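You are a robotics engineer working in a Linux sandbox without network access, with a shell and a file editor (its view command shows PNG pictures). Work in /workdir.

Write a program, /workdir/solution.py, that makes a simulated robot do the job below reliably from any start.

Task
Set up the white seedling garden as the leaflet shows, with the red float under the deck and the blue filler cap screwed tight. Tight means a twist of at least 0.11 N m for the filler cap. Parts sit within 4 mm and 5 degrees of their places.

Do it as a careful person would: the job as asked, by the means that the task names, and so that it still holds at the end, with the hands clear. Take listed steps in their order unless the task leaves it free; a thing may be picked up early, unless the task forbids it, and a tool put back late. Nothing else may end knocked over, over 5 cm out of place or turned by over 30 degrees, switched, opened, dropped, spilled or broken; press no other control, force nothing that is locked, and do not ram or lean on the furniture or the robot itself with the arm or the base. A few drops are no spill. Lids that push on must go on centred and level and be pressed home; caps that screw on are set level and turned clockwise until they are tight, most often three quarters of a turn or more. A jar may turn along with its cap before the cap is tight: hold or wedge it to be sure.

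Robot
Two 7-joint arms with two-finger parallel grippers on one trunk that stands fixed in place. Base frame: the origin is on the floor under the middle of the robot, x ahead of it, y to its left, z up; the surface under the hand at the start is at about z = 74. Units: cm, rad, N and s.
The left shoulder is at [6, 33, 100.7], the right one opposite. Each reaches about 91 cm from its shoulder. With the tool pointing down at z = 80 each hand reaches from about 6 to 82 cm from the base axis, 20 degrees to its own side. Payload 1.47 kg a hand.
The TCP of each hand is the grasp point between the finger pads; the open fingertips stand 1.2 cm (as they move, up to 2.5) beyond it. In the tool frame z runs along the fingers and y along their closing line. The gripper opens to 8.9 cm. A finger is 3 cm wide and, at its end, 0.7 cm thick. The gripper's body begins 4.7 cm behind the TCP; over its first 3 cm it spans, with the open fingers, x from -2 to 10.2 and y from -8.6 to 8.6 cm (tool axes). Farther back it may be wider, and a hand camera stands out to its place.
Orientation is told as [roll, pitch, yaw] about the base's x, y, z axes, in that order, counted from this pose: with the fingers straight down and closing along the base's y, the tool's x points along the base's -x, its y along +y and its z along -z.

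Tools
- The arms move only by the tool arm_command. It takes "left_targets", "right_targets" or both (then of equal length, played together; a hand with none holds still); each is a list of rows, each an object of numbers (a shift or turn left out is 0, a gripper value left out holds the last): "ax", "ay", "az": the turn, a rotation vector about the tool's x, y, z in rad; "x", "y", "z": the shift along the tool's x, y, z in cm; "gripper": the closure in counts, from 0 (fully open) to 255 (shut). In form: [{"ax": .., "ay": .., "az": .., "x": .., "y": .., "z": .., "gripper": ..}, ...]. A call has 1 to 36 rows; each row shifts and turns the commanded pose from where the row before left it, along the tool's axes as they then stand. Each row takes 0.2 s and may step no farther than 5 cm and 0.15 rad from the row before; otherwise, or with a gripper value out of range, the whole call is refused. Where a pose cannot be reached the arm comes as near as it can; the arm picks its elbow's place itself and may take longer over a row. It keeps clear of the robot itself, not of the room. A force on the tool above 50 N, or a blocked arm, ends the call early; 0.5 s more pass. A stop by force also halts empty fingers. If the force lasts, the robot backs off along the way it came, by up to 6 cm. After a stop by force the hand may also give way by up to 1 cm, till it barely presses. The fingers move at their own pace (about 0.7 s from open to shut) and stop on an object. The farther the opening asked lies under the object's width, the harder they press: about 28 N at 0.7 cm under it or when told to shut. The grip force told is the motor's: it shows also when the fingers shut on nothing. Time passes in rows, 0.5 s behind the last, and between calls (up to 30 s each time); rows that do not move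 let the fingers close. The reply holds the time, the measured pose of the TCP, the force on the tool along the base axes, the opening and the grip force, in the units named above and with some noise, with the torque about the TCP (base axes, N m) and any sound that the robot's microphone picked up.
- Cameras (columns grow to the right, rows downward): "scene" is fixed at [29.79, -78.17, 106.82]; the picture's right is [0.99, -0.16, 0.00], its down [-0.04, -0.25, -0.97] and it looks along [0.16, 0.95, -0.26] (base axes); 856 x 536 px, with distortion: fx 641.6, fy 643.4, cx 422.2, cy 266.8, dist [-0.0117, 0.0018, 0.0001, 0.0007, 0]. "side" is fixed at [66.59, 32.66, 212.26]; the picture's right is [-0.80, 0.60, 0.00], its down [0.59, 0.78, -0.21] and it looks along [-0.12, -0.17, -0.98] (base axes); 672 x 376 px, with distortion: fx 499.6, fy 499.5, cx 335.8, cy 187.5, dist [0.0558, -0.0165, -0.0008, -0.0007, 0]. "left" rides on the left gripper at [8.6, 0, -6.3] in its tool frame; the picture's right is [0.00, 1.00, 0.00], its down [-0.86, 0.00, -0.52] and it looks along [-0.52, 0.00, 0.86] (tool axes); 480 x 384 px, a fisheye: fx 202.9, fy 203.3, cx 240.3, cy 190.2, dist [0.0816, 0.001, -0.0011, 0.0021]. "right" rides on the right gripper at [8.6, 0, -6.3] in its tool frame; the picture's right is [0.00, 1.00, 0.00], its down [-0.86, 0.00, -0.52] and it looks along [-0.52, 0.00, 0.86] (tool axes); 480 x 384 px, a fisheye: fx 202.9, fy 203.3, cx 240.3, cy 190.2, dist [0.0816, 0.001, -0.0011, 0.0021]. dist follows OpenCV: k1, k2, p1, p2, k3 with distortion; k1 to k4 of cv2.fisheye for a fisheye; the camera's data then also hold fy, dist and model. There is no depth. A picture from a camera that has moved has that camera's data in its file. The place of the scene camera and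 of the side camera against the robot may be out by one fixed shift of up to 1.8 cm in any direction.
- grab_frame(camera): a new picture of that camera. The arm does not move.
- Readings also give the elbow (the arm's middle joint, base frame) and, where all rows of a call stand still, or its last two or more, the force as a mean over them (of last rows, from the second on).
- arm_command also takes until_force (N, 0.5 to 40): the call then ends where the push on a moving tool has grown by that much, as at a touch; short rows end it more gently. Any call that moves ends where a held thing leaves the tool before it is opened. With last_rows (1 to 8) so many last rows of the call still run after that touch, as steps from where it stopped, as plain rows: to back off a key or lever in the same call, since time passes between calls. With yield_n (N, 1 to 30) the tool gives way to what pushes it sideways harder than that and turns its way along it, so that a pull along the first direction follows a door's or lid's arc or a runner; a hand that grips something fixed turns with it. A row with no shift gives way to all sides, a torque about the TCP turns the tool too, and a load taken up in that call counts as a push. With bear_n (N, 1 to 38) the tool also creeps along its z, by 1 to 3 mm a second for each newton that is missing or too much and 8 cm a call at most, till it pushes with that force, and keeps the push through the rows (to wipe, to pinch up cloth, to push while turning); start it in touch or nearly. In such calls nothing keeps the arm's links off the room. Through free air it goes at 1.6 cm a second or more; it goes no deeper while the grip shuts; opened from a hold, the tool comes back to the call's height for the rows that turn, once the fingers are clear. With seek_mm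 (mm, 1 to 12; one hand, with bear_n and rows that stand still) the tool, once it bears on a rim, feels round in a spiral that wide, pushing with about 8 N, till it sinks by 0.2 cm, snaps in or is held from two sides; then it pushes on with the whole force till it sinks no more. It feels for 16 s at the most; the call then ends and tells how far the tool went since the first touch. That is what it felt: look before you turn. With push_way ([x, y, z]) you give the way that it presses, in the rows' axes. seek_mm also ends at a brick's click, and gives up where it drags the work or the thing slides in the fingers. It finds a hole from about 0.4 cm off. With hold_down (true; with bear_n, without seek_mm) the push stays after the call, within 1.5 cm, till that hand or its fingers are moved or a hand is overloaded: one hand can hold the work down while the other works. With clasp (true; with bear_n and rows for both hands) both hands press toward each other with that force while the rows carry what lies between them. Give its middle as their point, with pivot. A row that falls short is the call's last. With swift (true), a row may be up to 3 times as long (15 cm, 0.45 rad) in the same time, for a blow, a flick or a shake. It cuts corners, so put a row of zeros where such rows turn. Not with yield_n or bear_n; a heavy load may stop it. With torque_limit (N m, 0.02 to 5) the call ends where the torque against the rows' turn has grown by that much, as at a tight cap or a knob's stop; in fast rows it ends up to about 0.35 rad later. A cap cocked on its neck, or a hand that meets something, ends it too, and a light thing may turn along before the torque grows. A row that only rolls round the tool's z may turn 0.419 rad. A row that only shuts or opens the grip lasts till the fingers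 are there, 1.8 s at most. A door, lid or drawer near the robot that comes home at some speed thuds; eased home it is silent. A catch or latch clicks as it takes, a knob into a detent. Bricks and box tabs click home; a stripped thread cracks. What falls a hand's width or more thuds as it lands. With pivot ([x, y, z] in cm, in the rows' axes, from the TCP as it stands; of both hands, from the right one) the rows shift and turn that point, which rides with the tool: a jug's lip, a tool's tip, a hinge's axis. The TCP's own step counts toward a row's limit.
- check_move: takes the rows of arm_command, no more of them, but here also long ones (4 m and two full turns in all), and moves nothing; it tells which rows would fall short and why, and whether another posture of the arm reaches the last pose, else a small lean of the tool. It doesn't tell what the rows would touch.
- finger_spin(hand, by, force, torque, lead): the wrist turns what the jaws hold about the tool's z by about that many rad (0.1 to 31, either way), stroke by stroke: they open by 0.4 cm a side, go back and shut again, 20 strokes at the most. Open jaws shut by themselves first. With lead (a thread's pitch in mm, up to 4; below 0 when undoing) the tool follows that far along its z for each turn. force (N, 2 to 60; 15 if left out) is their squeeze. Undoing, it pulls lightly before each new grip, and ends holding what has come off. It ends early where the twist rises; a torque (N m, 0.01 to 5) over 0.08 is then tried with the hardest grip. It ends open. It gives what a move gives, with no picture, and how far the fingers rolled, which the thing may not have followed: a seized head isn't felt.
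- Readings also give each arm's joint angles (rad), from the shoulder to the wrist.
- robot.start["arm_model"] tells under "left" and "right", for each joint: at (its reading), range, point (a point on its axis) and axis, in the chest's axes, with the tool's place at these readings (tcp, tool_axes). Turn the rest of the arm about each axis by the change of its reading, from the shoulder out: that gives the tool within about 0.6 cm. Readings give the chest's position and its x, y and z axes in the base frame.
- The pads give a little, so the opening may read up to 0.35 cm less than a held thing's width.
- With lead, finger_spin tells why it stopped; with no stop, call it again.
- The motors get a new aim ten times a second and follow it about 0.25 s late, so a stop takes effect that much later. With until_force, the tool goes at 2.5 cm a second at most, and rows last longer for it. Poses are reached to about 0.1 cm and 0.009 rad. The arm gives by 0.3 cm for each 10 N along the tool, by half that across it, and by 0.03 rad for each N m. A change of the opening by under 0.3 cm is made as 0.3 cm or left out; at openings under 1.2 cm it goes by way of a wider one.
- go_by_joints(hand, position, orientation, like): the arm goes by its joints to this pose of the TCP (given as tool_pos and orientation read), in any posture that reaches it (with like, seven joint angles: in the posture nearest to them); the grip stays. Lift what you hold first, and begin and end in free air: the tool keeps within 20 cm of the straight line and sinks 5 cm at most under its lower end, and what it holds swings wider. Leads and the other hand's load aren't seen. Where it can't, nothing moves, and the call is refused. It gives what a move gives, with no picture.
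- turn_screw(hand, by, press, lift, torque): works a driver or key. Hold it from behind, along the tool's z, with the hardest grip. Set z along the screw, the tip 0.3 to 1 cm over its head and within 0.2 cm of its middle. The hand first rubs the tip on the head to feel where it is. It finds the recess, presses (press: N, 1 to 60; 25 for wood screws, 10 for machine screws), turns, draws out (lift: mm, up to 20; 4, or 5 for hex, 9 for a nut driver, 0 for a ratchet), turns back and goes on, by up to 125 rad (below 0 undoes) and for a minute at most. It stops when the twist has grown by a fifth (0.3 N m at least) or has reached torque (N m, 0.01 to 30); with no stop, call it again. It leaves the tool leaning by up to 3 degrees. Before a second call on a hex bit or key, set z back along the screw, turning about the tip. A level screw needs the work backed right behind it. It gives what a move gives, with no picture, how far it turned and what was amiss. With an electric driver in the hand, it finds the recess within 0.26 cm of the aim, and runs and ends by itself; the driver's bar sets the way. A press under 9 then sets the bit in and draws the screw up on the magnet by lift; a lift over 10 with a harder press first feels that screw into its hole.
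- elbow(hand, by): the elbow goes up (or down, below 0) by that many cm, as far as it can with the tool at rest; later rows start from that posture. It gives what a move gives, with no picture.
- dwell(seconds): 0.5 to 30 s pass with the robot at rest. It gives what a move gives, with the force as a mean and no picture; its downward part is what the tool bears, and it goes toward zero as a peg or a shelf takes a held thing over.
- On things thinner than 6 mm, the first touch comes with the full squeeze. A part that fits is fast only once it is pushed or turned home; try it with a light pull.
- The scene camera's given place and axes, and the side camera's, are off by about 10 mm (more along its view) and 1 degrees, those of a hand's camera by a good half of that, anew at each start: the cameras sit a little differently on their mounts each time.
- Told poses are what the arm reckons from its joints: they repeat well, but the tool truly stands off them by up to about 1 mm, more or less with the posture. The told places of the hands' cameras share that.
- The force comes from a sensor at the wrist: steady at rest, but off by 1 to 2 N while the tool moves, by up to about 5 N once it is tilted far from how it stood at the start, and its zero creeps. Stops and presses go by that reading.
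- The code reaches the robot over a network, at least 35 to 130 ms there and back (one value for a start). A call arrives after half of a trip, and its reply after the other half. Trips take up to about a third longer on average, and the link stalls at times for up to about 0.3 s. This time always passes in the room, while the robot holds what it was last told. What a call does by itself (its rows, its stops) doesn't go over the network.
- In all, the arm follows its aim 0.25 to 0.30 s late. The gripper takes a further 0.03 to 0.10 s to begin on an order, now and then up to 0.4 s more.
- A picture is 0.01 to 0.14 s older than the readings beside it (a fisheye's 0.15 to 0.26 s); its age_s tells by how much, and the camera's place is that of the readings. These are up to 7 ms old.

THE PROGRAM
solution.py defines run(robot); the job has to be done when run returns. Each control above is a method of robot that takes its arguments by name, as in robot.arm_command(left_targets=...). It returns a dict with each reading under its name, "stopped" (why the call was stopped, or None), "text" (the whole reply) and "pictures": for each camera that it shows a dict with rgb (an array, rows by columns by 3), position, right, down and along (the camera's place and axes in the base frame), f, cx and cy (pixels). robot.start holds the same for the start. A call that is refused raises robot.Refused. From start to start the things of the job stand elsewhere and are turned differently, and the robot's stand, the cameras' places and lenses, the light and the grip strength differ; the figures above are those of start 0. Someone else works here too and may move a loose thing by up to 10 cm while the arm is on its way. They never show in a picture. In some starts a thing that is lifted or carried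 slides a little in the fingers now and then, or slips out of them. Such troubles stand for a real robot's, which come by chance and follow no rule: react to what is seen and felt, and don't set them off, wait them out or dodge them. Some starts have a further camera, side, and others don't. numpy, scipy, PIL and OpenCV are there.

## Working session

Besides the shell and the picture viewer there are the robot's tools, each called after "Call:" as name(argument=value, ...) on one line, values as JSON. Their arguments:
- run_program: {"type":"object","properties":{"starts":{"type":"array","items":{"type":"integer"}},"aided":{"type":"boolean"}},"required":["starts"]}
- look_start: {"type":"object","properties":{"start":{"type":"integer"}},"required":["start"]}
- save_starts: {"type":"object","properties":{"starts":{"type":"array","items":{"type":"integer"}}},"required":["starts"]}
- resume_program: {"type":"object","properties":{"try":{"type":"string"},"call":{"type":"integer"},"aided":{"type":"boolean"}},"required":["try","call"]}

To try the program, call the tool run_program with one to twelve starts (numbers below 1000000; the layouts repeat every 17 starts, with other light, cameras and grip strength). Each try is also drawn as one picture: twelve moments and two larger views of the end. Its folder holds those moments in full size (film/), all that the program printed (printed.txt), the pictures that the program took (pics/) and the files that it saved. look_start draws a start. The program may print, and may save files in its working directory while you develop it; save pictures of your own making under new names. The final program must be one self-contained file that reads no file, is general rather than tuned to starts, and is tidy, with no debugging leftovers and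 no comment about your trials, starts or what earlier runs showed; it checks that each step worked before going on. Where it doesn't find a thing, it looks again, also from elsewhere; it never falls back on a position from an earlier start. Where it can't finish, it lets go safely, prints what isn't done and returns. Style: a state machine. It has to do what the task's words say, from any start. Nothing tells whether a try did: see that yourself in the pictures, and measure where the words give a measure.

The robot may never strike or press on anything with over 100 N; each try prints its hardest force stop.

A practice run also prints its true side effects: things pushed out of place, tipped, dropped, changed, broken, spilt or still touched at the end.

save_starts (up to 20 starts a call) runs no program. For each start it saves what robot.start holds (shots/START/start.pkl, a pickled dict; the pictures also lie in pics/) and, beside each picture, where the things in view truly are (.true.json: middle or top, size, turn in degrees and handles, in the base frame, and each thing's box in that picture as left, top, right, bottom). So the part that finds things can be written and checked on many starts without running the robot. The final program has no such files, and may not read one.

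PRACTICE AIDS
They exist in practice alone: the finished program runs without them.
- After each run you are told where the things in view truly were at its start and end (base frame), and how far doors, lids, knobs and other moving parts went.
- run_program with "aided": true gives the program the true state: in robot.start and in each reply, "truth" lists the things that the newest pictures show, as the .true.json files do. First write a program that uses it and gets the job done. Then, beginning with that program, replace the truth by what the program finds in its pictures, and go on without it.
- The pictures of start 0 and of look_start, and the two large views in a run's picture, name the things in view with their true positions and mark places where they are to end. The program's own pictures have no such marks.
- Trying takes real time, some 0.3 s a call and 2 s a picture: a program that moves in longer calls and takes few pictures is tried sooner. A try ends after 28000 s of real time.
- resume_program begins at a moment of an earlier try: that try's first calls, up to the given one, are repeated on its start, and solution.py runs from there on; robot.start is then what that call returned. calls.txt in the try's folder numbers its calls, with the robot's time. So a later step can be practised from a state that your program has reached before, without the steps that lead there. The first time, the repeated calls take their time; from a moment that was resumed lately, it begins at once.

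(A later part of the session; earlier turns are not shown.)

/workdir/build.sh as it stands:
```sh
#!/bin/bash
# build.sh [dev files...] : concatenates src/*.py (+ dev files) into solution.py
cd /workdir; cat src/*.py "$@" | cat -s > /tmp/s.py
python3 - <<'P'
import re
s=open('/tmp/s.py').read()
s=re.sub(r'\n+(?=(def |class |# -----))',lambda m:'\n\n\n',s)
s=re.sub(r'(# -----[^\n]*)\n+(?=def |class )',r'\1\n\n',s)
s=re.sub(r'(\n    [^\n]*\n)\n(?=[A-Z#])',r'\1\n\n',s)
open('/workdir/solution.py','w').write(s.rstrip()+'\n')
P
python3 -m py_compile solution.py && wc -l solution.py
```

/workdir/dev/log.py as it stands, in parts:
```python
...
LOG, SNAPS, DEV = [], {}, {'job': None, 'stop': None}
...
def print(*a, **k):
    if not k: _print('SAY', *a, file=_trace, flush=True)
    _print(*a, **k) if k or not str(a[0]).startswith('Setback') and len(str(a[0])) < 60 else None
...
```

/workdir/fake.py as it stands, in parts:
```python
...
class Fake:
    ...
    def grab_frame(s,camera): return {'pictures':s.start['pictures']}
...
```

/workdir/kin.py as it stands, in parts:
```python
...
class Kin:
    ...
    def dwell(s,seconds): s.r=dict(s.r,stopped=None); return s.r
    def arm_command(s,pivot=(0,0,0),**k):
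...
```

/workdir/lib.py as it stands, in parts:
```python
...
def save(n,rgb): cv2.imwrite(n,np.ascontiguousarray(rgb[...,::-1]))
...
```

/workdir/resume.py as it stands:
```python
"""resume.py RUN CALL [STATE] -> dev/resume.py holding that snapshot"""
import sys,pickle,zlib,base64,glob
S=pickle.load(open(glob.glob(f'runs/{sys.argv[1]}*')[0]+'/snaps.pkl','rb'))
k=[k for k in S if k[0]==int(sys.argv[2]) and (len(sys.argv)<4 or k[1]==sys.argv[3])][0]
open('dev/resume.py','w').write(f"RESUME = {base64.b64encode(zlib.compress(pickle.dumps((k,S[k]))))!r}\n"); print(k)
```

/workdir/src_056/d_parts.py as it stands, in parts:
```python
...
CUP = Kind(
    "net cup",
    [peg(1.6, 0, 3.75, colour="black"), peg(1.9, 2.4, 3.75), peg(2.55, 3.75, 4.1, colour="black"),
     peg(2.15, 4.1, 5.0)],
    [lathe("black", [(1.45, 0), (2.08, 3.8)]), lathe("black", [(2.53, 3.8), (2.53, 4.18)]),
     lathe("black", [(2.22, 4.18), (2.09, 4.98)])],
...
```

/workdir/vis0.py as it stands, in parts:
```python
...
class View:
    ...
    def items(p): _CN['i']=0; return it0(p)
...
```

```bash
cd /workdir && ./build.sh dev/log.py && sed -n '/^class Hand/,$p' src/g_hand.py
```

```text
2351 solution.py
class Hand:
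    """One arm with its gripper and camera."""

    def __init__(self, room, side):
        self.room, self.side, self.riders = room, side, []
        self.arm = Arm(room.readings, side)
        self.home, self.aim, self.trail = self.joints, self.frame, [self.joints]
        self.correction, self.doubt, self.wood = np.eye(4), 0.8, np.zeros(3)

    def reading(self, name):
        return np.array(self.room.readings[f"{self.side}_{name}"], float)

    @property
    def other(self):
        return self.room.hands[self.side == "left"]

    @property
    def frame(self):
        rotation = Rotation.from_euler("xyz", self.reading("orientation")).as_matrix()
        return pose(self.reading("tool_pos"), rotation @ TOOL_DOWN)

    @property
    def joints(self):
        return self.reading("joint angles")

    @property
    def opening(self):
        return float(self.reading("gripper_width"))

    @property
    def grips(self):
        """Whether the fingers press on something."""
        return self.opening > 0.15 and self.reading("grip_force") > 5

    def beads(self, opening=None):
        return np.vstack([PALM_BEADS, finger_beads(self.opening if opening is None else opening)])

    def solids(self, joints):
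        centres, radii = self.arm.spheres(joints[None], self.beads()[::2])
        return [peg(r, z - r, z + r, x, y) for (x, y, z), r in zip(centres[0], radii)]

    # Planning

    def gaps(self, joints, obstacles, spheres):
        """How far each sphere of the arm and hand keeps from the obstacles, in each posture."""
        centres, radii = self.arm.spheres(joints, spheres)
        gaps = obstacles.distance(centres) - radii
        own = len(self.arm.bulk)
        trunk = Bodies([peg(9, 0, self.arm.shoulder[2] + 6, *self.arm.shoulder[:2])])
        gaps[:, own:] = np.minimum(gaps[:, own:], trunk.distance(centres[:, own:]) - radii[own:])
        return gaps

    def postures(self, strokes, obstacles, spheres):
        """For each stroke, a row of tool poses, the cost and first posture of its best way."""
        strokes, ways = np.asarray(strokes), len(ELBOW_OFFSETS)
        goals, offsets = np.repeat(strokes, ways, axis=0), np.tile(ELBOW_OFFSETS, len(strokes))
        near = norm(strokes[..., :3, 3] - WRIST * strokes[..., :3, 2] - self.arm.shoulder) < 72.5
        lowest = strokes[:, np.argmin(strokes[0, :, 2, 3])]
        clear = obstacles.distance(carry(lowest, spheres[:, :3])) > spheres[:, 3]
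        alive = np.flatnonzero(np.repeat(near.all(axis=1) & clear.all(axis=1), ways))
        costs, first = 0.02 * np.abs(offsets), self.arm.seeds(goals[:, 0])
        joints, own = first[alive], len(self.arm.bulk)
        for k in range(goals.shape[1]):
            if not len(alive):
                break
            joints, good = self.arm.solve(goals[alive, k], joints, None if k else offsets[alive])
            if not k:
                first[alive] = joints
                costs[alive] += 0.04 * np.abs(joints - self.joints).sum(axis=1)
            gaps = self.gaps(joints, obstacles, spheres)
            cramped = np.maximum(1 - gaps[:, :own].min(axis=1) / 4, 0) ** 2
            cramped += np.maximum(1 - gaps[:, own:].min(axis=1) / 1.0, 0) ** 2
            cramped += np.maximum(1 - self.arm.slack(joints) / 0.5, 0) ** 2
            cramped += np.maximum(1 - np.abs(joints[:, 5]) / 0.4, 0) ** 2
            costs[alive] += 3 * cramped / goals.shape[1]
            good &= gaps.min(axis=1) > 0
            alive, joints = alive[good], joints[good]
        costs[np.setdiff1d(np.arange(len(costs)), alive)] = np.inf
        best = np.argmin(costs.reshape(-1, ways), axis=1) + ways * np.arange(len(strokes))
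        return costs[best], first[best]

    def swing_room(self, centre, sense, spheres, obstacles):
        """How far the tool can turn about the upright line through a point, up to half a turn."""
        joints, about = self.joints[None], pose(centre)
        for angle in sense * np.arange(1, 22) * 0.15:
            goal = about @ upright(0, 0, 0, angle) @ inverse(about) @ self.frame
            joints, good = self.arm.solve(goal[None], joints)
            if not good[0] or self.gaps(joints, obstacles, spheres).min() < 0:
                break
        return angle - sense * 0.15

    def lifted(self, joints):
        """Postures with the tool raised: a little aside, or drawn in where the arm is stretched."""
        tool = self.arm.tools(joints[None])[0]
        inward = (self.arm.shoulder - tool[:3, 3]) * (1, 1, 0)
        inward = unit(inward) * np.clip((norm(inward) - 55) / 40, 0, 0.4)
        shifts = [(0, y, 4) for y in (0, -3, 3)] + [height * (UP + inward) for height in (8, 13, 19, 26)]
        goals = np.array([pose(shift) @ tool for shift in shifts])
        joints, good = self.arm.solve(goals, np.tile(joints, (len(goals), 1)))
        return list(joints[good])

    def detours(self, start, goal):
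        """High postures between two others, with the elbow in all its places, and the way back."""
        middle = self.arm.tools((start + goal)[None] / 2)[0]
        points = [(*middle[:2, 3], middle[2, 3] + 8), (42, 20 * self.arm.sign, TABLE + 40)]
        tools = np.repeat([pose(point, middle[:3, :3]) for point in points], len(ELBOW_OFFSETS), 0)
        joints, _ = self.arm.solve(tools, self.arm.seeds(tools), np.tile(ELBOW_OFFSETS, 2))
        joints[:, 6] = (start[6] + goal[6]) / 2
        return [*joints[self.arm.slack(joints) > 0.12], *self.trail[-5:-1] * (not self.riders)]

    def leg(self, start, goal):
        """Postures from one to another; with a load they keep it level and on a straight line."""
        ends = self.arm.tools(np.array([start, goal]))
        count = int(norm((ends[1] - ends[0])[:3, 3]) / 12 + np.abs(goal - start)[:6].max()) + 1
        shares = np.linspace(0, 1, 1 + (count if self.riders else 1))[:, None]
        joints = start + shares * (goal - start)
        if len(joints) > 2:
            tools, wanted = self.arm.tools(joints), ends[0] + shares[..., None] * (ends[1] - ends[0])
            for tool, between in zip(tools, wanted):
                upward = tool[:3, :3] @ unit(between[2, :3])
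                tool[:] = pose(between[:3, 3], turn(np.cross(upward, UP)) @ tool[:3, :3])
            solved, good = self.arm.solve(tools[1:-1], joints[1:-1])
            joints[1:-1][good] = solved[good]
        return joints

    def sweep(self, postures):
        """The postures that the arm passes; None if the tool would stray or sag on the way."""
        passed = []
        for start, goal in zip(postures, postures[1:]):
            shares = np.linspace(0, 1, 4 + int(np.abs(goal - start) @ JOINT_REACH / 0.04))[:, None]
            passed.append(start + shares * (goal - start))
            path = self.arm.tools(passed[-1])[:, :3, 3]
            if (norm(path - path[0] - shares * (path[-1] - path[0])).max() > 15
                    or path[:, 2].min() < min(path[0, 2], path[-1, 2]) - 3.5):
                return None
        return np.vstack(passed)

    def route(self, goal):
        """The postures to stop at on the way to a goal posture."""
        start, spheres = self.joints, self.beads()
        for load in self.riders:
            spheres = np.vstack([spheres, beads(load.solids(self.frame))])
        near, wide = self.room.obstacles(self), self.room.obstacles(self, floor=CLUTTER)
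        ends = self.gaps(np.array([start, goal]), near, spheres)
        wanted = np.r_[np.zeros(len(self.arm.bulk)), np.full(len(spheres), 1.2)]
        sides = [[start] + self.lifted(start), [goal] + self.lifted(goal), self.detours(start, goal)]
        nodes = np.vstack(sides)
        side = np.repeat([0, 1, 2], [len(postures) for postures in sides])
        spans = np.abs(nodes[:, None] - nodes) @ JOINT_REACH
        places = self.arm.tools(nodes)[:, :3, 3]
        lengths, last, legs = spans + 0.3, len(sides[0]), {}

        def passable(a, b):
            legs[a, b] = self.leg(nodes[a], nodes[b])
            joints = self.sweep(legs[a, b])
            short = norm((places[a] - places[b])[:2]) < 4 and spans[a, b] < 0.3
            local = short or side[a] == side[b] < 2
            allowed = np.min([wanted] + [ends[k] - 0.3 for k in {side[a], side[b]} - {2}
                                         if local or {a, b} & {0, last}], axis=0)
            obstacles = near if local else wide
            return joints is not None and (self.gaps(joints, obstacles, spheres) > allowed).all()

        while True:
            _, before = dijkstra(lengths, indices=last, return_predecessors=True)
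            stops = [0]
            while stops[-1] not in (last, -9999):
                stops.append(before[stops[-1]])
            if stops[-1] != last:
                raise Unreachable(f"the {self.side} arm has no clear way")
            for a, b in zip(stops, stops[1:]):
                if (a, b) not in legs and not passable(a, b):
                    lengths[a, b] = lengths[b, a] = np.inf
                    break
            else:
                return np.vstack([legs[pair][1:] for pair in zip(stops, stops[1:])])

    # Acting

    def go(self, joints):
        """Go straight to a posture; a way that the robot won't take at once is taken in halves."""
        tool = self.arm.tools(joints[None])[0]
        angles = Rotation.from_matrix(tool[:3, :3] @ TOOL_DOWN).as_euler("xyz")
        try:
            stopped = self.room.call("go_by_joints", hand=self.side, position=tool[:3, 3].tolist(),
                                     orientation=angles.tolist(), like=joints.tolist())
        except self.room.robot.Refused:
            if np.abs(joints - self.joints).max() < 0.4:
                raise
            self.go((self.joints + joints) / 2)
            return self.go(joints)
        self.aim = tool
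        self.trail.append(joints)
        if stopped or self.riders and not self.grips:
            raise Setback(f"the {self.side} arm was stopped, or lost its load, on its way")

    def travel(self, goal):
        """Go to a posture through free air."""
        for joints in self.route(goal):
            self.go(joints)

    def command(self, rows, **options):
        """Play rows; tells why they were cut short, if they were."""
        stopped = self.room.call("arm_command", **{self.side + "_targets": rows}, **options)
        if stopped or "bear_n" in options:
            self.aim = self.frame
        return stopped

    def shift(self, goal, step=4.0, **options):
        """Move the tool straight to a pose."""
        miss = inverse(self.frame) @ self.aim
        start = self.aim if norm(miss[:3, 3]) + 20 * norm(turn_of(miss)) < 0.25 else self.frame
        self.aim = goal
        return self.command(rows_between(start, goal, step), **options)

    def swing(self, centre, angle, step, **options):
        """Turn the tool about the upright line through a point."""
        count = min(int(abs(angle) / step) + 1, MOST_ROWS)
        row = dict(zip(("ax", "ay", "az"), (self.frame[2, :3] * angle / count).tolist()))
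        pivot = carry(inverse(self.frame), centre).tolist()
        self.aim = upright(*centre, angle) @ pose(-centre) @ self.aim
        return self.command([row] * count, pivot=pivot, **options)

    def bearing(self, force):
        """The options that make the tool push straight down with a force."""
        return {"bear_n": force, "push_way": (-self.frame[2, :3]).tolist()}

    def twist(self, centre):
        """The mean torque on the tool about the upright line through a point."""
        self.room.call("dwell", seconds=0.5)
        lever = (self.frame[:3, 3] - centre) / 100
        return (self.reading("torque") + np.cross(lever, self.reading("wrist_force")))[2]

    def press(self, force, **options):
        self.command([{"z": 0.0}] * 8, **self.bearing(force), **options)

    def ease(self):
        """Take the strain of a push off the arm, so that it won't sink when the fingers open."""
        self.command(rows_between(self.frame, raised(self.frame, GIVE * self.reading("wrist_force")[2])))
        self.aim = self.frame

    def set_opening(self, opening):
        self.command([{"gripper": int(round(np.interp(opening, *GRIP_COUNTS)))}])

    def picture(self):
        self.room.call("dwell", seconds=0.5)
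        return View(self, self.room.robot.grab_frame(camera=self.side)["pictures"][self.side])

    def look_at(self, point, distance, bearing, slant):
        """Take a picture of a point, looking along about this bearing and this far off upright."""
        tools = []
        for heading, lean in product(bearing + np.array([0, -0.3, 0.3]), slant + SLANT_CHOICES):
            rotation = turn(heading * UP) @ turn((0, CAMERA_LEAN - lean, 0)) @ TOOL_DOWN
            tools.append([pose(point - rotation @ (CAMERA_SPOT + distance * CAMERA_SIGHT), rotation)])
        obstacles = self.room.obstacles(self, floor=CLUTTER)
        costs, joints = self.postures(tools, obstacles, self.beads(FULL_OPENING) + (0, 0, 0, 1.5))
        scenery = opaque(self.room.scenery())
        costs += [4 * scenery.hide(carry(tool, CAMERA_SPOT), point)[0] for tool, in tools]
        costs += np.tile(SLANT_COSTS, 3)
        if np.isinf(costs.min()):
            raise Unreachable(f"the {self.side} camera can't be brought into place")
        self.travel(joints[np.argmin(costs)])
        if self.opening < LOOKING_OPENING - 0.3:
            self.set_opening(LOOKING_OPENING)
        return self.picture()

    def look_round(self, point, distance, bearings, slant=0.55):
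        """Pictures of a point from each of the bearings that the hand can take."""
        views = []
        for bearing in bearings:
            with suppress(Unreachable):
                views.append(self.look_at(np.array(point), distance, bearing, slant))
        return views

    def rest(self):
        """Go out of the other hand's way."""
        y = min(32, self.room.wall - 22) if self.side == "left" else -46
        if norm(self.frame[:3, 3] - (30, y, 114)) > 2:
            tools = [[upright(30, y, 114, yaw) @ pose(rotation=TOOL_DOWN)] for yaw in range(6)]
            costs, joints = self.postures(tools, self.room.obstacles(self), self.beads())
            self.travel(joints[np.argmin(costs)])
        self.home = self.joints
```

Call:
run_program(starts=[314])

```text
start 314: the program ran to its end; ended at 1229 s after 796 calls; force stops 0; side effects: none; picture: runs/058_start314/film.png
truly, at the start (base frame, cm): garden tank middle [64.6, -6.9, 77.5], turned -91.0 degrees; level float middle [46.4, -31.0, 78.1], turned 65.0 degrees; garden deck middle [42.3, -5.5, 75.1], turned -90.0 degrees; net cup middle [46.4, 18.4, 76.5], turned 6.0 degrees; seedling plug middle [45.0, 25.1, 76.6], turned 8.0 degrees; clear dome middle [42.7, 36.8, 76.3], turned -149.0 degrees; kale marker middle [57.0, -34.5, 77.5], turned -89.0 degrees; net cup middle [62.3, 21.4, 76.5], turned -140.0 degrees; seedling plug middle [39.1, 26.4, 76.6], turned -36.0 degrees; clear dome middle [78.4, 28.5, 76.3], turned 18.0 degrees; basil marker middle [62.0, -34.4, 77.5], turned -89.0 degrees; net cup middle [51.6, 42.5, 76.5], turned -88.0 degrees; seedling plug middle [58.0, 34.0, 76.6], turned 71.0 degrees; clear dome middle [84.3, 37.8, 76.3], turned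 -96.0 degrees; chard marker middle [52.0, -34.6, 77.5], turned -89.0 degrees; lamp post middle [68.5, -31.6, 83.5], turned -89.0 degrees
truly, at the end (base frame, cm): garden tank middle [64.5, -6.9, 77.5], turned -90.0 degrees; level float middle [65.8, 5.2, 78.7], turned 49.0 degrees; garden deck middle [64.5, -6.9, 81.1], turned -90.0 degrees; net cup middle [65.8, -7.0, 79.2], turned 97.0 degrees; seedling plug middle [65.7, 0.0, 79.7], turned 12.0 degrees; clear dome middle [65.6, -13.8, 83.1], turned -133.0 degrees; kale marker middle [60.8, -0.2, 83.0], turned -90.0 degrees; net cup middle [65.6, -0.1, 79.2], turned -142.0 degrees; seedling plug middle [65.8, -7.0, 79.7], turned 29.0 degrees; clear dome middle [65.5, -0.2, 83.1], turned -18.0 degrees; basil marker middle [60.7, -7.0, 83.0], turned -90.0 degrees; net cup middle [65.7, -13.7, 79.2], turned 137.0 degrees; seedling plug middle [65.7, -13.7, 79.7], turned 175.0 degrees; clear dome middle [65.8, -7.0, 83.1], turned -143.0 degrees; chard marker middle [60.7, -13.7, 83.0], turned -90.0 degrees; lamp post middle [64.4, -23.2, 85.5], turned -75.0 degrees
The garden is set up.
```

```bash
cd /workdir && python3 - <<'E'
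from PIL import Image
import glob
a=[f'runs/057_start314/pics/{n}_right.png' for n in (173,177,186)]
import os
ps = sorted(glob.glob('runs/058_start314/pics/*right.png'), key=lambda p: int(os.path.basename(p).split('_')[0]))
b=[p for p in ps if 168<=int(os.path.basename(p).split('_')[0])<=182][:2]
print(b)
im=Image.new('RGB',(640*3,560*2))
for i,p in enumerate(a+b):
    im.paste(Image.open(p).crop((130,110,370,320)).resize((640,560),Image.LANCZOS),(640*(i%3),560*(i//3)))
im.save('/tmp/c.png')
E
for d in runs/05[1458]_*; do echo -n "${d#runs/} "; grep -m1 "TIGHTEN" $d/trace.txt | sed 's/.*off//; s/  */ /g'; done; awk '/APPROACH.*filler cap/{p=1} p{print} /TIGHTEN/{if(p) exit}' runs/058_start314/trace.txt | grep -v "^  go" | cut -c1-170; grep -n "^CAP\|^DECK" -A10 src/d_parts.py | head -50
```

```text
['runs/058_start314/pics/172_right.png', 'runs/058_start314/pics/176_right.png']
051_start256  [ -0.01 0.04 0.66 -0.08 -0.05 -45.21]
051_start257  [ -0.04 0.09 0.7 -0.06 0.02 -60.1 ]
051_start258  [ -0. 0.07 0.67 0.13 -0.02 -119.87]
051_start259  [ -0.03 0.03 0.67 -0. 0.09 -44.8 ]
051_start260  [ 0.03 -0.02 0.68 0.05 0.02 -45.15]
051_start261  [ -0.03 0.06 0.74 0.02 0.14 -14.89]
051_start262  [ 0.02 -0. 0.64 0.02 0.24 -29.89]
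051_start263  [ 0. 0.03 0.63 -0.07 0.08 -135. ]
051_start264  [ 0.07 -0.05 0.7 0.09 -0.12 -135.18]
051_start265  [ -0.02 0.05 0.66 -0.11 0.18 -59.93]
051_start266  [ 0.04 0.03 0.68 0.1 0.21 -75.25]
051_start267  [ -0.02 -0.03 0.65 0.09 0.04 -59.61]
054_start268  [ 0.01 0.06 0.55 0.13 0.17 -30.29]
054_start269  [ -0.03 0.06 0.6 -0.01 -0.1 -135.2 ]
054_start270  [ -0.02 0.04 0.72 -0.09 0. -45.21]
054_start271  [ -0.04 0.03 0.7 0.16 0.16 -89.88]
054_start272  [ 0.04 0.08 0.7 0.13 0.22 -90.21]
054_start273  [ -0. 0.05 0.69 0.04 -0.17 -45.11]
054_start274  [ 0.02 -0.02 0.56 -0.1 0.11 -60.12]
054_start275 054_start276  [ -0.02 0.07 0.64 0.18 0.36 -44.7 ]
054_start277  [ -0.05 0.1 0.66 0. 0.11 -44.98]
054_start278  [ -0.04 0.05 0.68 0.3 0.13 -15.02]
054_start279  [ 0.06 -0.03 0.63 0.11 -0.07 -30.21]
055_start280  [ -0.03 0.08 0.65 -0.22 0.13 -135.17]
055_start281  [ 0.01 -0.02 0.59 0. -0.37 -135.12]
055_start282  [ -0. 0.04 0.6 0.13 -0.01 -59.82]
055_start283  [ -0. -0. 0.66 0.01 -0.01 -44.92]
055_start284  [ -0. 0. 0.7 0.16 0.05 -75.2 ]
055_start285  [ 0.24 -0.5 0.71 0.73 0.26 -30.07]
055_start286  [ 0.19 0.1 0.71 -0.2 -0.09 -135.27]
055_start287  [ -0.03 0.05 0.63 -0.12 -0.08 -45.08]
055_start288  [ 1.04 -0.24 0.68 0.02 0.52 -135.38]
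055_start289  [ 0. 0.03 0.68 -0.12 0.14 -89.88]
055_start290  [ -0.01 0.05 0.7 -0.06 0.18 -44.85]
055_start291  [ -0.03 0.11 0.63 0.17 0.4 -60.25]
058_start314  [ 0.01 0.04 0.69 0.12 0.13 -135.25]
[126] APPROACH t=201 filler cap [ 41.96 -25.66] right tilt 0.00
  arm  [59.93,-12.69,94.12] m[ 0.01 -0.02  0.03] F [0.5,0.0,-1.0] T [0.03,0.05,0.02] w 5.25 g 0.1 el -29.37 2.7s 
  pic 34
    fit cap 0.86 44 d [-0.    0.07  0.    0.    0.   -0.01]
[130] GRASP t=207
  arm  [41.92,-25.63,84.67] m[ 0.01 -0.01  0.04] F [-0.1,-0.1,-0.3] T [0.01,-0.02,0.01] w 5.25 g 0.0 el -33.01 1.0s 
  arm {'until_force': 4.0} [41.91,-25.62,80.6] m[ 0.   -0.   -0.03] F [0.1,-0.2,-0.4] T [0.04,0.02,0.01] w 5.25 g 0.1 el -32.21 2.3s 
  pic 35
    fit cap 0.90 89 d [-0.02  0.    0.    0.    0.    0.  ]
  arm {'until_force': 4.0} [41.9,-25.59,77.14] m[0.01 0.04 0.01] F [0.1,0.2,-1.1] T [-0.03,0.0,0.01] w 5.25 g 0.0 el -31.41 2.2s 
  pic 36
    fit cap 0.91 133 d [0.01 0.01 0.   0.   0.   0.  ]
  arm  [41.87,-25.6,77.12] m[-0.02  0.02 -0.01] F [0.0,-0.1,-0.2] T [0.01,0.0,0.02] w 5.25 g 0.1 el -31.41 1.0s 
  arm  [41.87,-25.6,77.11] m[-0.02  0.02 -0.02] F [0.1,0.0,-0.3] T [0.01,0.01,0.01] w 3.52 g 27.4 el -31.41 1.8s 
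  arm  [41.82,-25.64,86.09] m[-0.05 -0.04 -0.02] F [-0.3,0.3,-0.8] T [-0.04,-0.04,0.02] w 3.52 g 28.0 el -33.19 1.4s 
[140] CARRY t=218
[144] AIM t=224
  pic 37
    fit cap 0.86 27 d [-0.03  0.05 -0.03 -0.04 -0.03 -0.  ]
    fit tank 0.78 267 d [-0.03 -0.01  0.    0.    0.   -0.05]
  arm {'until_force': 4.0} [65.65,-19.24,86.06] m[ 0.   -0.02  0.03] F [0.3,0.2,-0.3] T [-0.03,0.04,0.01] w 3.52 g 27.4 el -28.29 1.8s 
  pic 38
    fit cap 0.90 54 d [-0.03  0.07 -0.03 -0.06 -0.04 -0.  ]
    fit tank 0.75 507 d [ 0.01 -0.02  0.    0.    0.    0.02]
  arm {'until_force': 4.0} [65.65,-19.24,86.07] m[ 0.   -0.03  0.04] F [0.3,0.1,-0.5] T [-0.02,0.05,0.02] w 3.52 g 28.0 el -28.29 1.2s 
[150] SEAT t=229
  arm {'until_force': 4.0} [65.65,-19.23,84.41] m[ 0.   -0.02  0.38] F [0.3,0.2,0.0] T [0.0,0.07,0.0] w 3.52 g 27.9 el -28.19 2.8s stopped in row 10d): the force on the t
  arm {'bear_n': 7} [65.72,-19.21,84.42] m[0.07 0.02 0.01] F [-1.3,-0.5,6.6] T [-0.08,0.19,0.04] w 3.52 g 28.3 el -28.21 2.3s 
  arm  [65.68,-19.22,84.42] m[-0.04 -0.01  0.  ] F [1.1,0.0,1.4] T [-0.03,0.03,0.0] w 3.52 g 28.2 el -28.21 0.8s 
[153] TIGHTEN t=235 off [   0.01    0.04    0.69    0.12    0.13 -135.25]
49:DECK = Kind(
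50-    "deck",
51-    [block(29.3, 10.3, 0, PLATE, colour="slate"), block(18.6, 1.25, PLATE, RAIL_TOP, y=RAIL_Y),
52-     peg(1.45, PLATE, NECK_TOP, NECK_X, HOLE_Y)],
53-    [prism("slate", oblong(29.3, 10.3), 0, PLATE),
54-     prism("slate", circle(0.7, STEM_X, HOLE_Y, 16), 0, PLATE, hole=True),
55-     painted("black", circle(1.05, NECK_X, HOLE_Y, 24), NECK_TOP)]
56-    + [prism("slate", circle(2.15, x, HOLE_Y), 0, PLATE, hole=True) for x in HOLE_XS]
57-    + [painted("black", oblong(2.55, 0.6, x, RAIL_Y), RAIL_TOP) for x in HOLE_XS],
58-    grips=[Grip((x, RAIL_Y, 1.2), closing, 1.25, 3.0, 0.1 * abs(x)) for x in (0, -3.4, 3.4)
59-           for closing in (LEFT, -LEFT)]
--
70:CAP = Kind(
71-    "cap", [peg(1.76, 0, 1.77, colour="blue")],
72-    [lathe("blue", [(1.76, 0), (1.76, 1.77)]), painted(None, circle(1.5), 0, (0, INVERTED, 0))],
73-    ROUND, [Grip((0, 0, 0.7), LEFT, 3.5, 5.2)], (0, LYING, INVERTED),
74-    [Grip((0, 0, 1.6), LEFT, 3.5, 5.2), Grip((0, 0, 0.9), UP, 1.77, 3.4, 4)],
75-    tell=Tell(np.c_[circle(0.8, count=12), np.zeros(12)], -UP, lambda tints: tints[:, 2] < -0.13, 0.2, 0.6))
76-
77-CUP = Kind(
78-    "net cup",
79-    [peg(1.6, 0, 3.75, colour="black"), peg(1.9, 2.4, 3.75), peg(2.55, 3.75, 4.1, colour="black"),
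80-     peg(2.15, 4.1, 5.0)],
```

View /tmp/c.png

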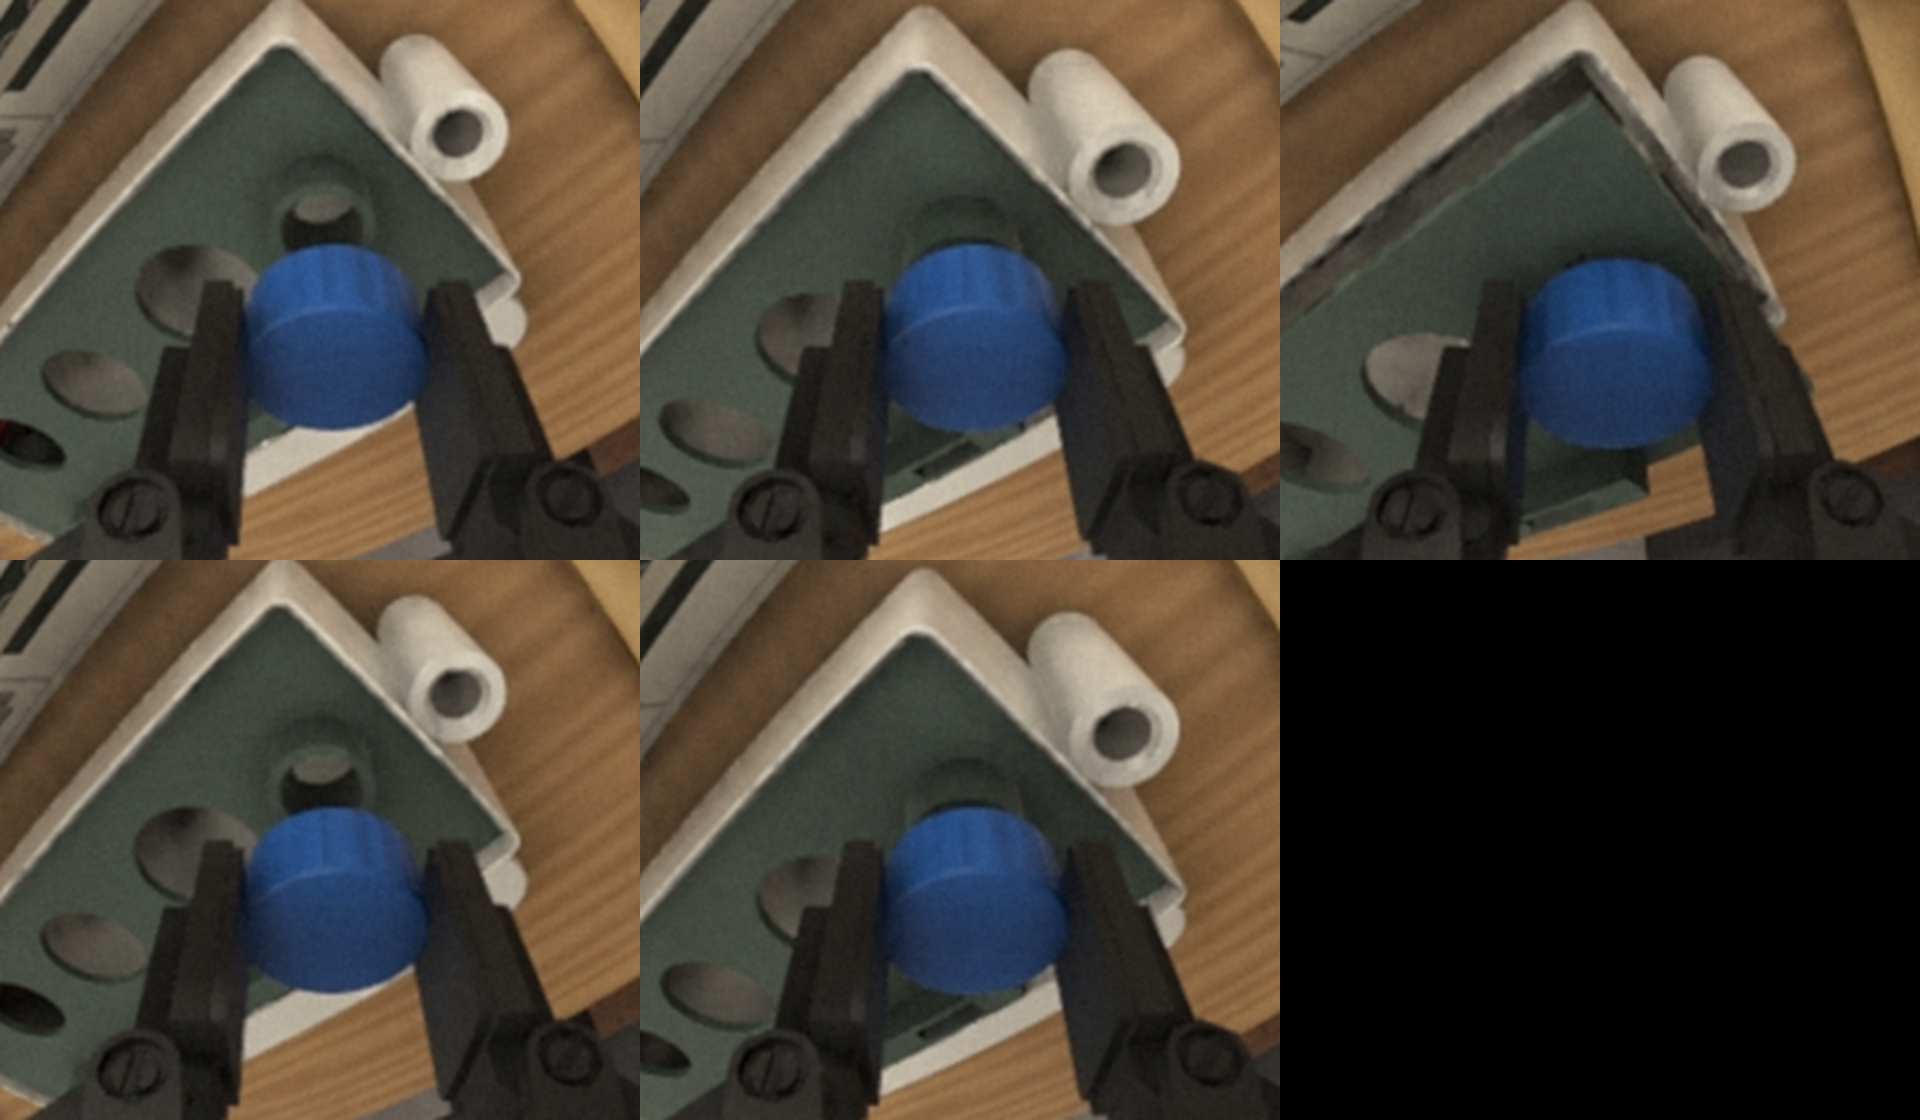

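```bash
cd /workdir && cat > solution.py <<'E'
from PIL import Image
def run(robot):
    s = robot.start
    print({k: v for k, v in s.items() if k.startswith('right') or k == 'stopped'})
    print(s['text'][:600])
    robot.dwell(seconds=0.5)
    robot.grab_frame(camera='right')
E
```

```text
(no output)
```

Call:
resume_program(try="057_start314", call=154)

```text
start 314: the program ran to its end; ended at 245 s after 2 calls; force stops 0; side effects: garden cap is still touched; picture: runs/059_start314/film.png
truly, at the start (base frame, cm): garden tank middle [64.6, -6.9, 77.5], turned -91.0 degrees; level float middle [46.4, -31.0, 78.1], turned 65.0 degrees; garden deck middle [42.3, -5.5, 75.1], turned -90.0 degrees; net cup middle [46.4, 18.4, 76.5], turned 6.0 degrees; seedling plug middle [45.0, 25.1, 76.6], turned 8.0 degrees; clear dome middle [42.7, 36.8, 76.3], turned -149.0 degrees; kale marker middle [57.0, -34.5, 77.5], turned -89.0 degrees; net cup middle [62.3, 21.4, 76.5], turned -140.0 degrees; seedling plug middle [39.1, 26.4, 76.6], turned -36.0 degrees; clear dome middle [78.4, 28.5, 76.3], turned 18.0 degrees; basil marker middle [62.0, -34.4, 77.5], turned -89.0 degrees; net cup middle [51.6, 42.5, 76.5], turned -88.0 degrees; seedling plug middle [58.0, 34.0, 76.6], turned 71.0 degrees; clear dome middle [84.3, 37.8, 76.3], turned -96.0 degrees; chard marker middle [52.0, -34.6, 77.5], turned -89.0 degrees; lamp post middle [68.5, -31.6, 83.5], turned -89.0 degrees
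truly, at the end (base frame, cm): garden tank middle [64.6, -6.9, 77.5], turned -91.0 degrees; level float middle [66.0, 5.2, 78.7], turned 49.0 degrees; garden deck middle [64.6, -6.9, 81.1], turned -91.0 degrees; net cup middle [46.4, 18.4, 76.5], turned 6.0 degrees; seedling plug middle [45.0, 25.1, 76.6], turned 8.0 degrees; clear dome middle [42.7, 36.8, 76.3], turned -149.0 degrees; kale marker middle [57.0, -34.5, 77.5], turned -89.0 degrees; net cup middle [62.3, 21.4, 76.5], turned -140.0 degrees; seedling plug middle [39.1, 26.4, 76.6], turned -36.0 degrees; clear dome middle [78.4, 28.5, 76.3], turned 18.0 degrees; basil marker middle [62.0, -34.4, 77.5], turned -89.0 degrees; net cup middle [51.6, 42.5, 76.5], turned -88.0 degrees; seedling plug middle [58.0, 34.0, 76.6], turned 71.0 degrees; clear dome middle [84.3, 37.8, 76.3], turned -96.0 degrees; chard marker middle [52.0, -34.6, 77.5], turned -89.0 degrees; lamp post middle [68.5, -31.6, 83.5], turned -89.0 degrees
{'stopped': None, 'right_tool_pos': [65.71, -19.18, 84.07], 'right_orientation': [0.0, -0.002, 2.346], 'right_wrist_force': [0.3, -0.2, 2.6], 'right_torque': [-0.07, 0.14, 0.0], 'right_gripper_width': 3.47, 'right_grip_force': 27.5, 'right_joint angles': [0.227, 0.609, 0.002, 1.564, 0.002, 0.969, 1.023], 'right_elbow': [26.5, -28.3, 121.7], "right joints allow a turn about the tool's z of": [2.443, -4.538]}
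time_s: 243.6
left_tool_pos: [30.0, 32.0, 114.02]
left_orientation: [-0.005, -0.001, -1.283]
left_wrist_force: [0.0, -0.1, -0.6]
left_torque: [0.02, 0.0, 0.0]
left_gripper_width: 8.88
left_grip_force: 0.1
left_joint angles: [0.038, -0.749, 0.0, 2.164, 0.003, 1.731, 1.897]
left_elbow: [-10.11, 33.6, 125.71]
right_tool_pos: [65.71, -19.18, 84.07]
right_orientation: [0.0, -0.002, 2.346]
right_wrist_force: [0.3, -0.2, 2.6]
right_torque: [-0.07, 0.14, 0.0]
right_gripper_width: 3.47
right_grip_force: 27.5
right_joint angles: [0.227, 0.609, 0.002, 1.564, 0.002, 0.969, 1.023]
right_elbow: [26.5, -28.3
```

```bash
cd /workdir && python3 - <<'E'
from PIL import Image
import glob,os
ps = sorted(glob.glob('runs/059_start314/pics/*right.png'), key=lambda p: int(os.path.basename(p).split('_')[0]))
print(ps[-3:])
a=['runs/057_start314/pics/177_right.png', ps[-1], 'runs/057_start314/pics/186_right.png']
im=Image.new('RGB',(640*3,560))
for i,p in enumerate(a):
    im.paste(Image.open(p).crop((130,110,370,320)).resize((640,560),Image.LANCZOS),(640*(i%3),560*(i//3)))
im.save('/tmp/c.png')
E
grep -n "^GIVE\|GIVE =\|GIVE," src/*.py; sed -n '/^def is_at/,/^$/p' src/*.py; grep -n "^HELD\|^SLID\|^FOUND" src/*.py; sed -n '/    def refit/,/    def miss/p' src/h_room.py; grep -n "def way_to_seat" -A32 src/i_plan.py
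```

```text
['runs/059_start314/pics/184_right.png']
src/g_hand.py:7:MOST_ROWS, GIVE, LOOKING_OPENING = 36, 0.06, 8.0
def is_at(thing, frame, within=0.6):
    """Whether the thing has the given place, or one that looks the same."""
    alike = likest_turn(thing.kind, yaw_of(inverse(frame) @ thing.frame))
    moved = carry(frame @ upright(0, 0, 0, alike) @ inverse(thing.frame), thing.outline)
    return norm(moved - thing.outline).max() < within

src/h_room.py:7:FOUND, FAINT = 0.4, 0.3
src/h_room.py:9:HELD = np.array([0.06, 0.04, 0.06, 0.003, 0.006, 0.003])
src/h_room.py:10:HELD_LONG = np.array([0.08, 0.06, 0.15, 0.015, 0.03, 0.006])
src/h_room.py:11:SLID = np.array([0.5, 0.0, 0.5, 0.0, 0.11, 0.0])
    def refit(self, thing, views, doubt):
        """Measure where a thing is, first with what it stands on; what isn't there is missed.

        A thing that was missed before, and then found where it had been, is given more credit.
        """
        root = thing.root()
        for each, spread in [(root, standing(doubt))] + [(thing, standing(0.1))] * (thing is not root):
            others, pivot = self.scenery(each.group()), upright(*each.middle, yaw_of(each.frame))
            match = fit(each, views, others, spread, pivot, alone=each is not root)
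            if match.share > FOUND:
                each.frame = match.frame
            latest = fit(each, views[-1:], others, standing(0.05), pivot)
            least = np.array([each.kind.least.stayed, each.kind.least.crosswise]) / (1 + each.false_alarms)
            if latest.count > 20 and np.any((latest.share, latest.crosswise) < least):
                self.miss(each)
                raise Setback(f"the {each.name} isn't where it was")

    def is_seated(self, part, views):
        """Whether the views show the part at its seat rather than anywhere near it."""
        others, pivot = self.scenery(part.group()), pose(part.middle, part.frame[:3, :3])
        seated, best = (fit(part, views, others, loose(part.kind, doubt), pivot, alone=True)
                        for doubt in (0.06, 0.5))
        share = max(seated.share, best.share * is_at(part, best.frame))
        return share > max(part.kind.least.seated, best.share - part.kind.least.lag)

    def confirm(self, part, views):
        """Whether the part has its seat; one that is in doubt gets a closer look from all round."""
        return self.is_seated(part, views) or self.is_seated(part, views + self.look(part.middle, 26))

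    def orient(self, tank, views):
        """Settle which way round the tank stands, by the float's well on its floor."""
        frames = [tank.frame @ spin for spin in spins(2)]
        shares = [fit(Thing(WELL, frame), views, placed(frame, TANK.solids), standing(0.15)).share
                  for frame in frames]
        if np.ptp(shares) < 0.25:
            raise Setback("the float's well isn't to be seen in the tank")
        tank.frame = frames[np.argmax(shares)]

    def calibrate(self, hand, deck, views, deck_doubt, mount_doubt=1.0):
        """Find how the hand's camera truly sits, from views of the deck from several sides."""
        views = [view for view in views if view.hand is hand]
        spread = with_mount(deck_doubt, mount_doubt)
        for batch in [[view] for view in views] + [views]:
            if batch is views:
                spread = with_mount(0.1, 0.3)
            match = fit(deck, batch, self.scenery([deck]), spread)
            if match.share > 0.6:
                deck.frame, hand.correction, spread = match.frame, match.correction, match.spread
        if match.share < 0.6:
            raise Setback(f"the {hand.side} camera's pictures of the deck don't agree")
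        hand.doubt = 0.2

    # Finding what isn't

    def miss(self, thing, *haunts):
128:def way_to_seat(plan, obstacles):
129-    step, seat = plan.step, plan.hand.room.seat_of(plan.step)
130-    rise = max(step.lead + 3, step.drop + 2, TABLE + RIM + 3 - seat[2, 3]) - step.drop
131-    frames = likenesses(step.kind, raised(seat, step.drop))
132-    return best_way(plan, frames, descent(rise), [plan.grip.width + RELEASE_ROOM], obstacles)
133-
134-
135-def plan_for(room, part, step):
136-    """The hand and hold that serve best both to take the part and to seat it, or None."""
137-    if step.base and 0 in part.kind.leans and lean_of(part.frame) > TOPPLED:
138-        return None
139-    best, least = None, np.inf
140-    obstacles = {hand: room.obstacles(hand, [part], later=True) for hand in room.hands}
141-    for (cost, grip, hold), hand in product(holds_for(part), room.hands):
142-        plan = Plan(part, step, hand, grip, hold)
143-        cost += max(0, -hand.arm.sign * part.frame[1, 3]) / 20
144-        for way in (way_to_part, way_to_seat):
145-            cost += way(plan, obstacles[hand]).cost if cost + 0.5 < least else np.inf
146-        if cost < least:
147-            best, least = plan, cost
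148-    return best
149-
150-
151-def plan_from(frame, room, part, steps):
152-    """Whether the part could be taken to one of the steps' seats if it were at the frame."""
153-    start, part.frame = part.frame, frame
154-    found = any(plan_for(room, part, step) for step in steps)
155-    part.frame = start
156-    return found
157-
158-
159-def plan_to_slide(room, part, helps):
160-    """A plan to slide a part over the table, under the shut fingers, to a frame that helps."""
```

View /tmp/c.png

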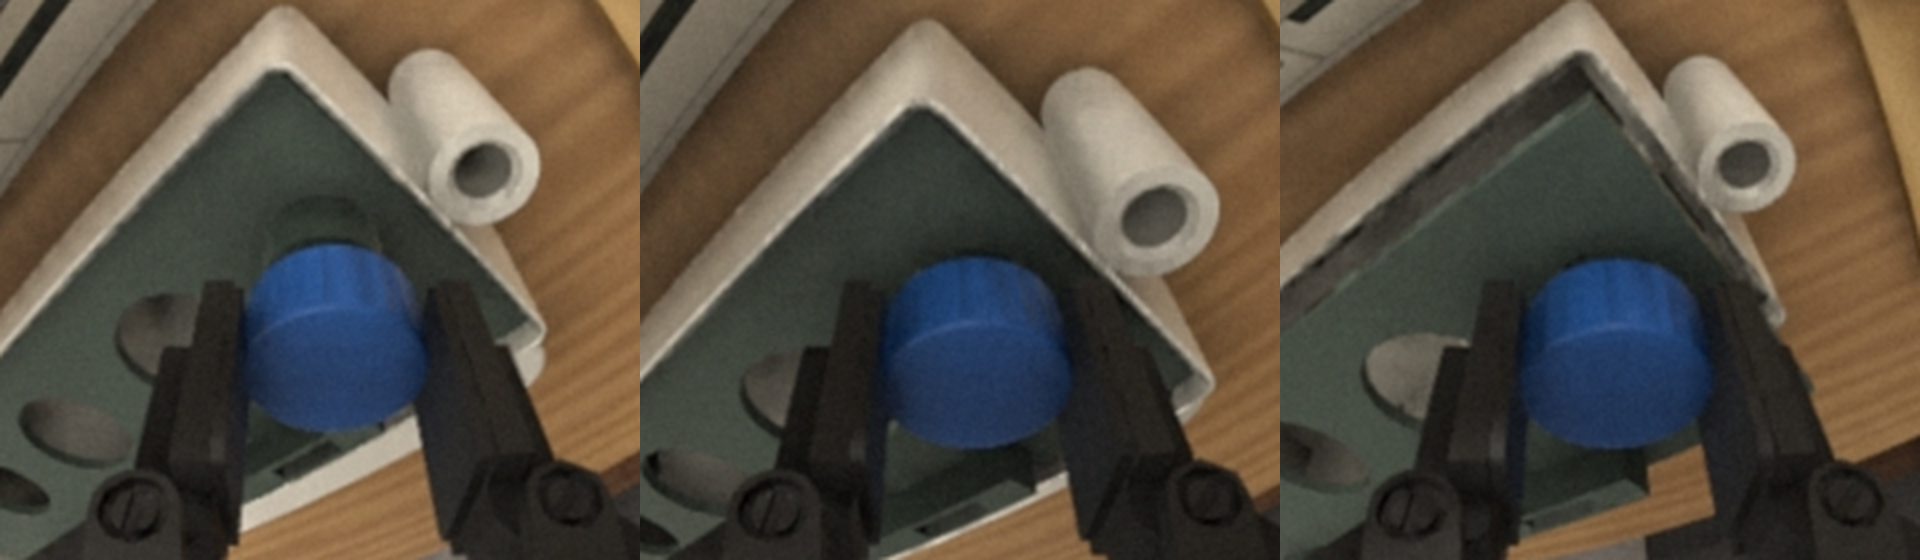

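```bash
cd /workdir; cat > solution.py <<'E'
import numpy as np
def run(robot):
    def show(tag, r):
        print(tag, r['right_tool_pos'], r['right_orientation'][2], 'F', r['right_wrist_force'], 'T', r['right_torque'], r['right_gripper_width'])
    def arm(rows, **o): return robot.arm_command(right_targets=rows, **o)
    def pull(tag):
        for k in range(2):
            arm([{'z': -0.35}]); show(f'{tag} up{k}', robot.dwell(seconds=0.5))
        arm([{'z': 0.35}] * 2)
    show('start', robot.dwell(seconds=0.5))
    pull('0.00')
    for i in range(4):
        show('  turn', arm([{'az': -0.25 / 3}] * 3))
        pull(f'{0.25 * (i + 1):.2f}')
E
```

```text
(no output)
```

Call:
resume_program(try="057_start314", call=154)

```text
start 314: the program ran to its end; ended at 274 s after 30 calls; force stops 0; side effects: garden cap is still touched; picture: runs/060_start314/film.png
truly, at the start (base frame, cm): garden tank middle [64.6, -6.9, 77.5], turned -91.0 degrees; level float middle [46.4, -31.0, 78.1], turned 65.0 degrees; garden deck middle [42.3, -5.5, 75.1], turned -90.0 degrees; net cup middle [46.4, 18.4, 76.5], turned 6.0 degrees; seedling plug middle [45.0, 25.1, 76.6], turned 8.0 degrees; clear dome middle [42.7, 36.8, 76.3], turned -149.0 degrees; kale marker middle [57.0, -34.5, 77.5], turned -89.0 degrees; net cup middle [62.3, 21.4, 76.5], turned -140.0 degrees; seedling plug middle [39.1, 26.4, 76.6], turned -36.0 degrees; clear dome middle [78.4, 28.5, 76.3], turned 18.0 degrees; basil marker middle [62.0, -34.4, 77.5], turned -89.0 degrees; net cup middle [51.6, 42.5, 76.5], turned -88.0 degrees; seedling plug middle [58.0, 34.0, 76.6], turned 71.0 degrees; clear dome middle [84.3, 37.8, 76.3], turned -96.0 degrees; chard marker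 middle [52.0, -34.6, 77.5], turned -89.0 degrees; lamp post middle [68.5, -31.6, 83.5], turned -89.0 degrees
truly, at the end (base frame, cm): garden tank middle [62.9, -7.2, 77.5], turned -84.0 degrees; level float middle [63.0, 5.1, 78.7], turned 54.0 degrees; garden deck middle [62.9, -7.2, 81.1], turned -84.0 degrees; net cup middle [46.4, 18.4, 76.5], turned 6.0 degrees; seedling plug middle [45.0, 25.1, 76.6], turned 8.0 degrees; clear dome middle [42.7, 36.8, 76.3], turned -149.0 degrees; kale marker middle [57.0, -34.5, 77.5], turned -89.0 degrees; net cup middle [62.3, 21.4, 76.5], turned -140.0 degrees; seedling plug middle [39.1, 26.4, 76.6], turned -36.0 degrees; clear dome middle [78.4, 28.5, 76.3], turned 18.0 degrees; basil marker middle [62.0, -34.4, 77.5], turned -89.0 degrees; net cup middle [51.6, 42.5, 76.5], turned -88.0 degrees; seedling plug middle [58.0, 34.0, 76.6], turned 71.0 degrees; clear dome middle [84.3, 37.8, 76.3], turned -96.0 degrees; chard marker middle [52.0, -34.6, 77.5], turned -89.0 degrees; lamp post middle [68.5, -31.6, 83.5], turned -89.0 degrees
start [65.71, -19.18, 84.07] 2.346 F [0.5, -0.3, 2.6] T [-0.06, 0.15, 0.0] 3.47
0.00 up0 [65.63, -19.19, 84.22] 2.345 F [0.1, 0.2, -2.0] T [-0.18, -0.01, 0.02] 3.47
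0.00 up1 [65.6, -19.2, 84.53] 2.346 F [0.2, 0.3, -1.9] T [-0.21, 0.0, 0.01] 3.47
  turn [65.72, -19.0, 84.04] 2.583 F [1.4, 3.0, 1.6] T [-0.11, 0.01, -0.48] 3.52
0.25 up0 [65.62, -19.11, 84.1] 2.587 F [1.6, 2.2, -2.6] T [-0.02, -0.08, -0.4] 3.52
0.25 up1 [65.62, -19.11, 84.52] 2.59 F [0.3, 1.4, -2.6] T [-0.17, -0.06, -0.21] 3.52
  turn [65.84, -19.26, 84.12] 2.833 F [5.0, 1.4, 2.3] T [-0.03, -0.07, -0.36] 3.52
0.50 up0 [65.68, -19.3, 84.11] 2.831 F [3.2, 0.6, -1.1] T [-0.01, -0.06, -0.38] 3.52
0.50 up1 [65.66, -19.22, 84.5] 2.84 F [1.6, 0.1, -1.5] T [-0.13, -0.01, -0.29] 3.52
  turn [65.56, -19.04, 83.99] 3.086 F [-1.3, 1.8, 2.6] T [-0.03, 0.03, -0.5] 3.52
0.75 up0 [65.64, -19.15, 84.13] 3.091 F [-0.6, 1.9, -2.3] T [-0.15, -0.02, -0.27] 3.52
0.75 up1 [65.67, -19.16, 84.51] 3.091 F [0.7, 1.1, -1.7] T [-0.17, -0.04, -0.22] 3.52
  turn [65.65, -19.12, 84.01] -2.943 F [1.7, 2.3, 1.2] T [-0.05, 0.02, -0.29] 3.52
1.00 up0 [65.57, -19.15, 84.03] -2.941 F [1.7, 2.8, -2.3] T [-0.07, -0.02, -0.23] 3.52
1.00 up1 [65.6, -19.14, 84.5] -2.937 F [-0.1, 1.6, -2.5] T [-0.18, -0.03, -0.08] 3.52
```

```bash
cd /workdir && python3 resume.py 058_start314 153 tighten && cat > dev/x.py <<'E'
DEV['stop'] = lambda job, name: name == 'approach' and job.step.kind is CUP
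E
./build.sh dev/log.py dev/resume.py dev/x.py
```

```text
(153, 'tighten')
2353 solution.py
```

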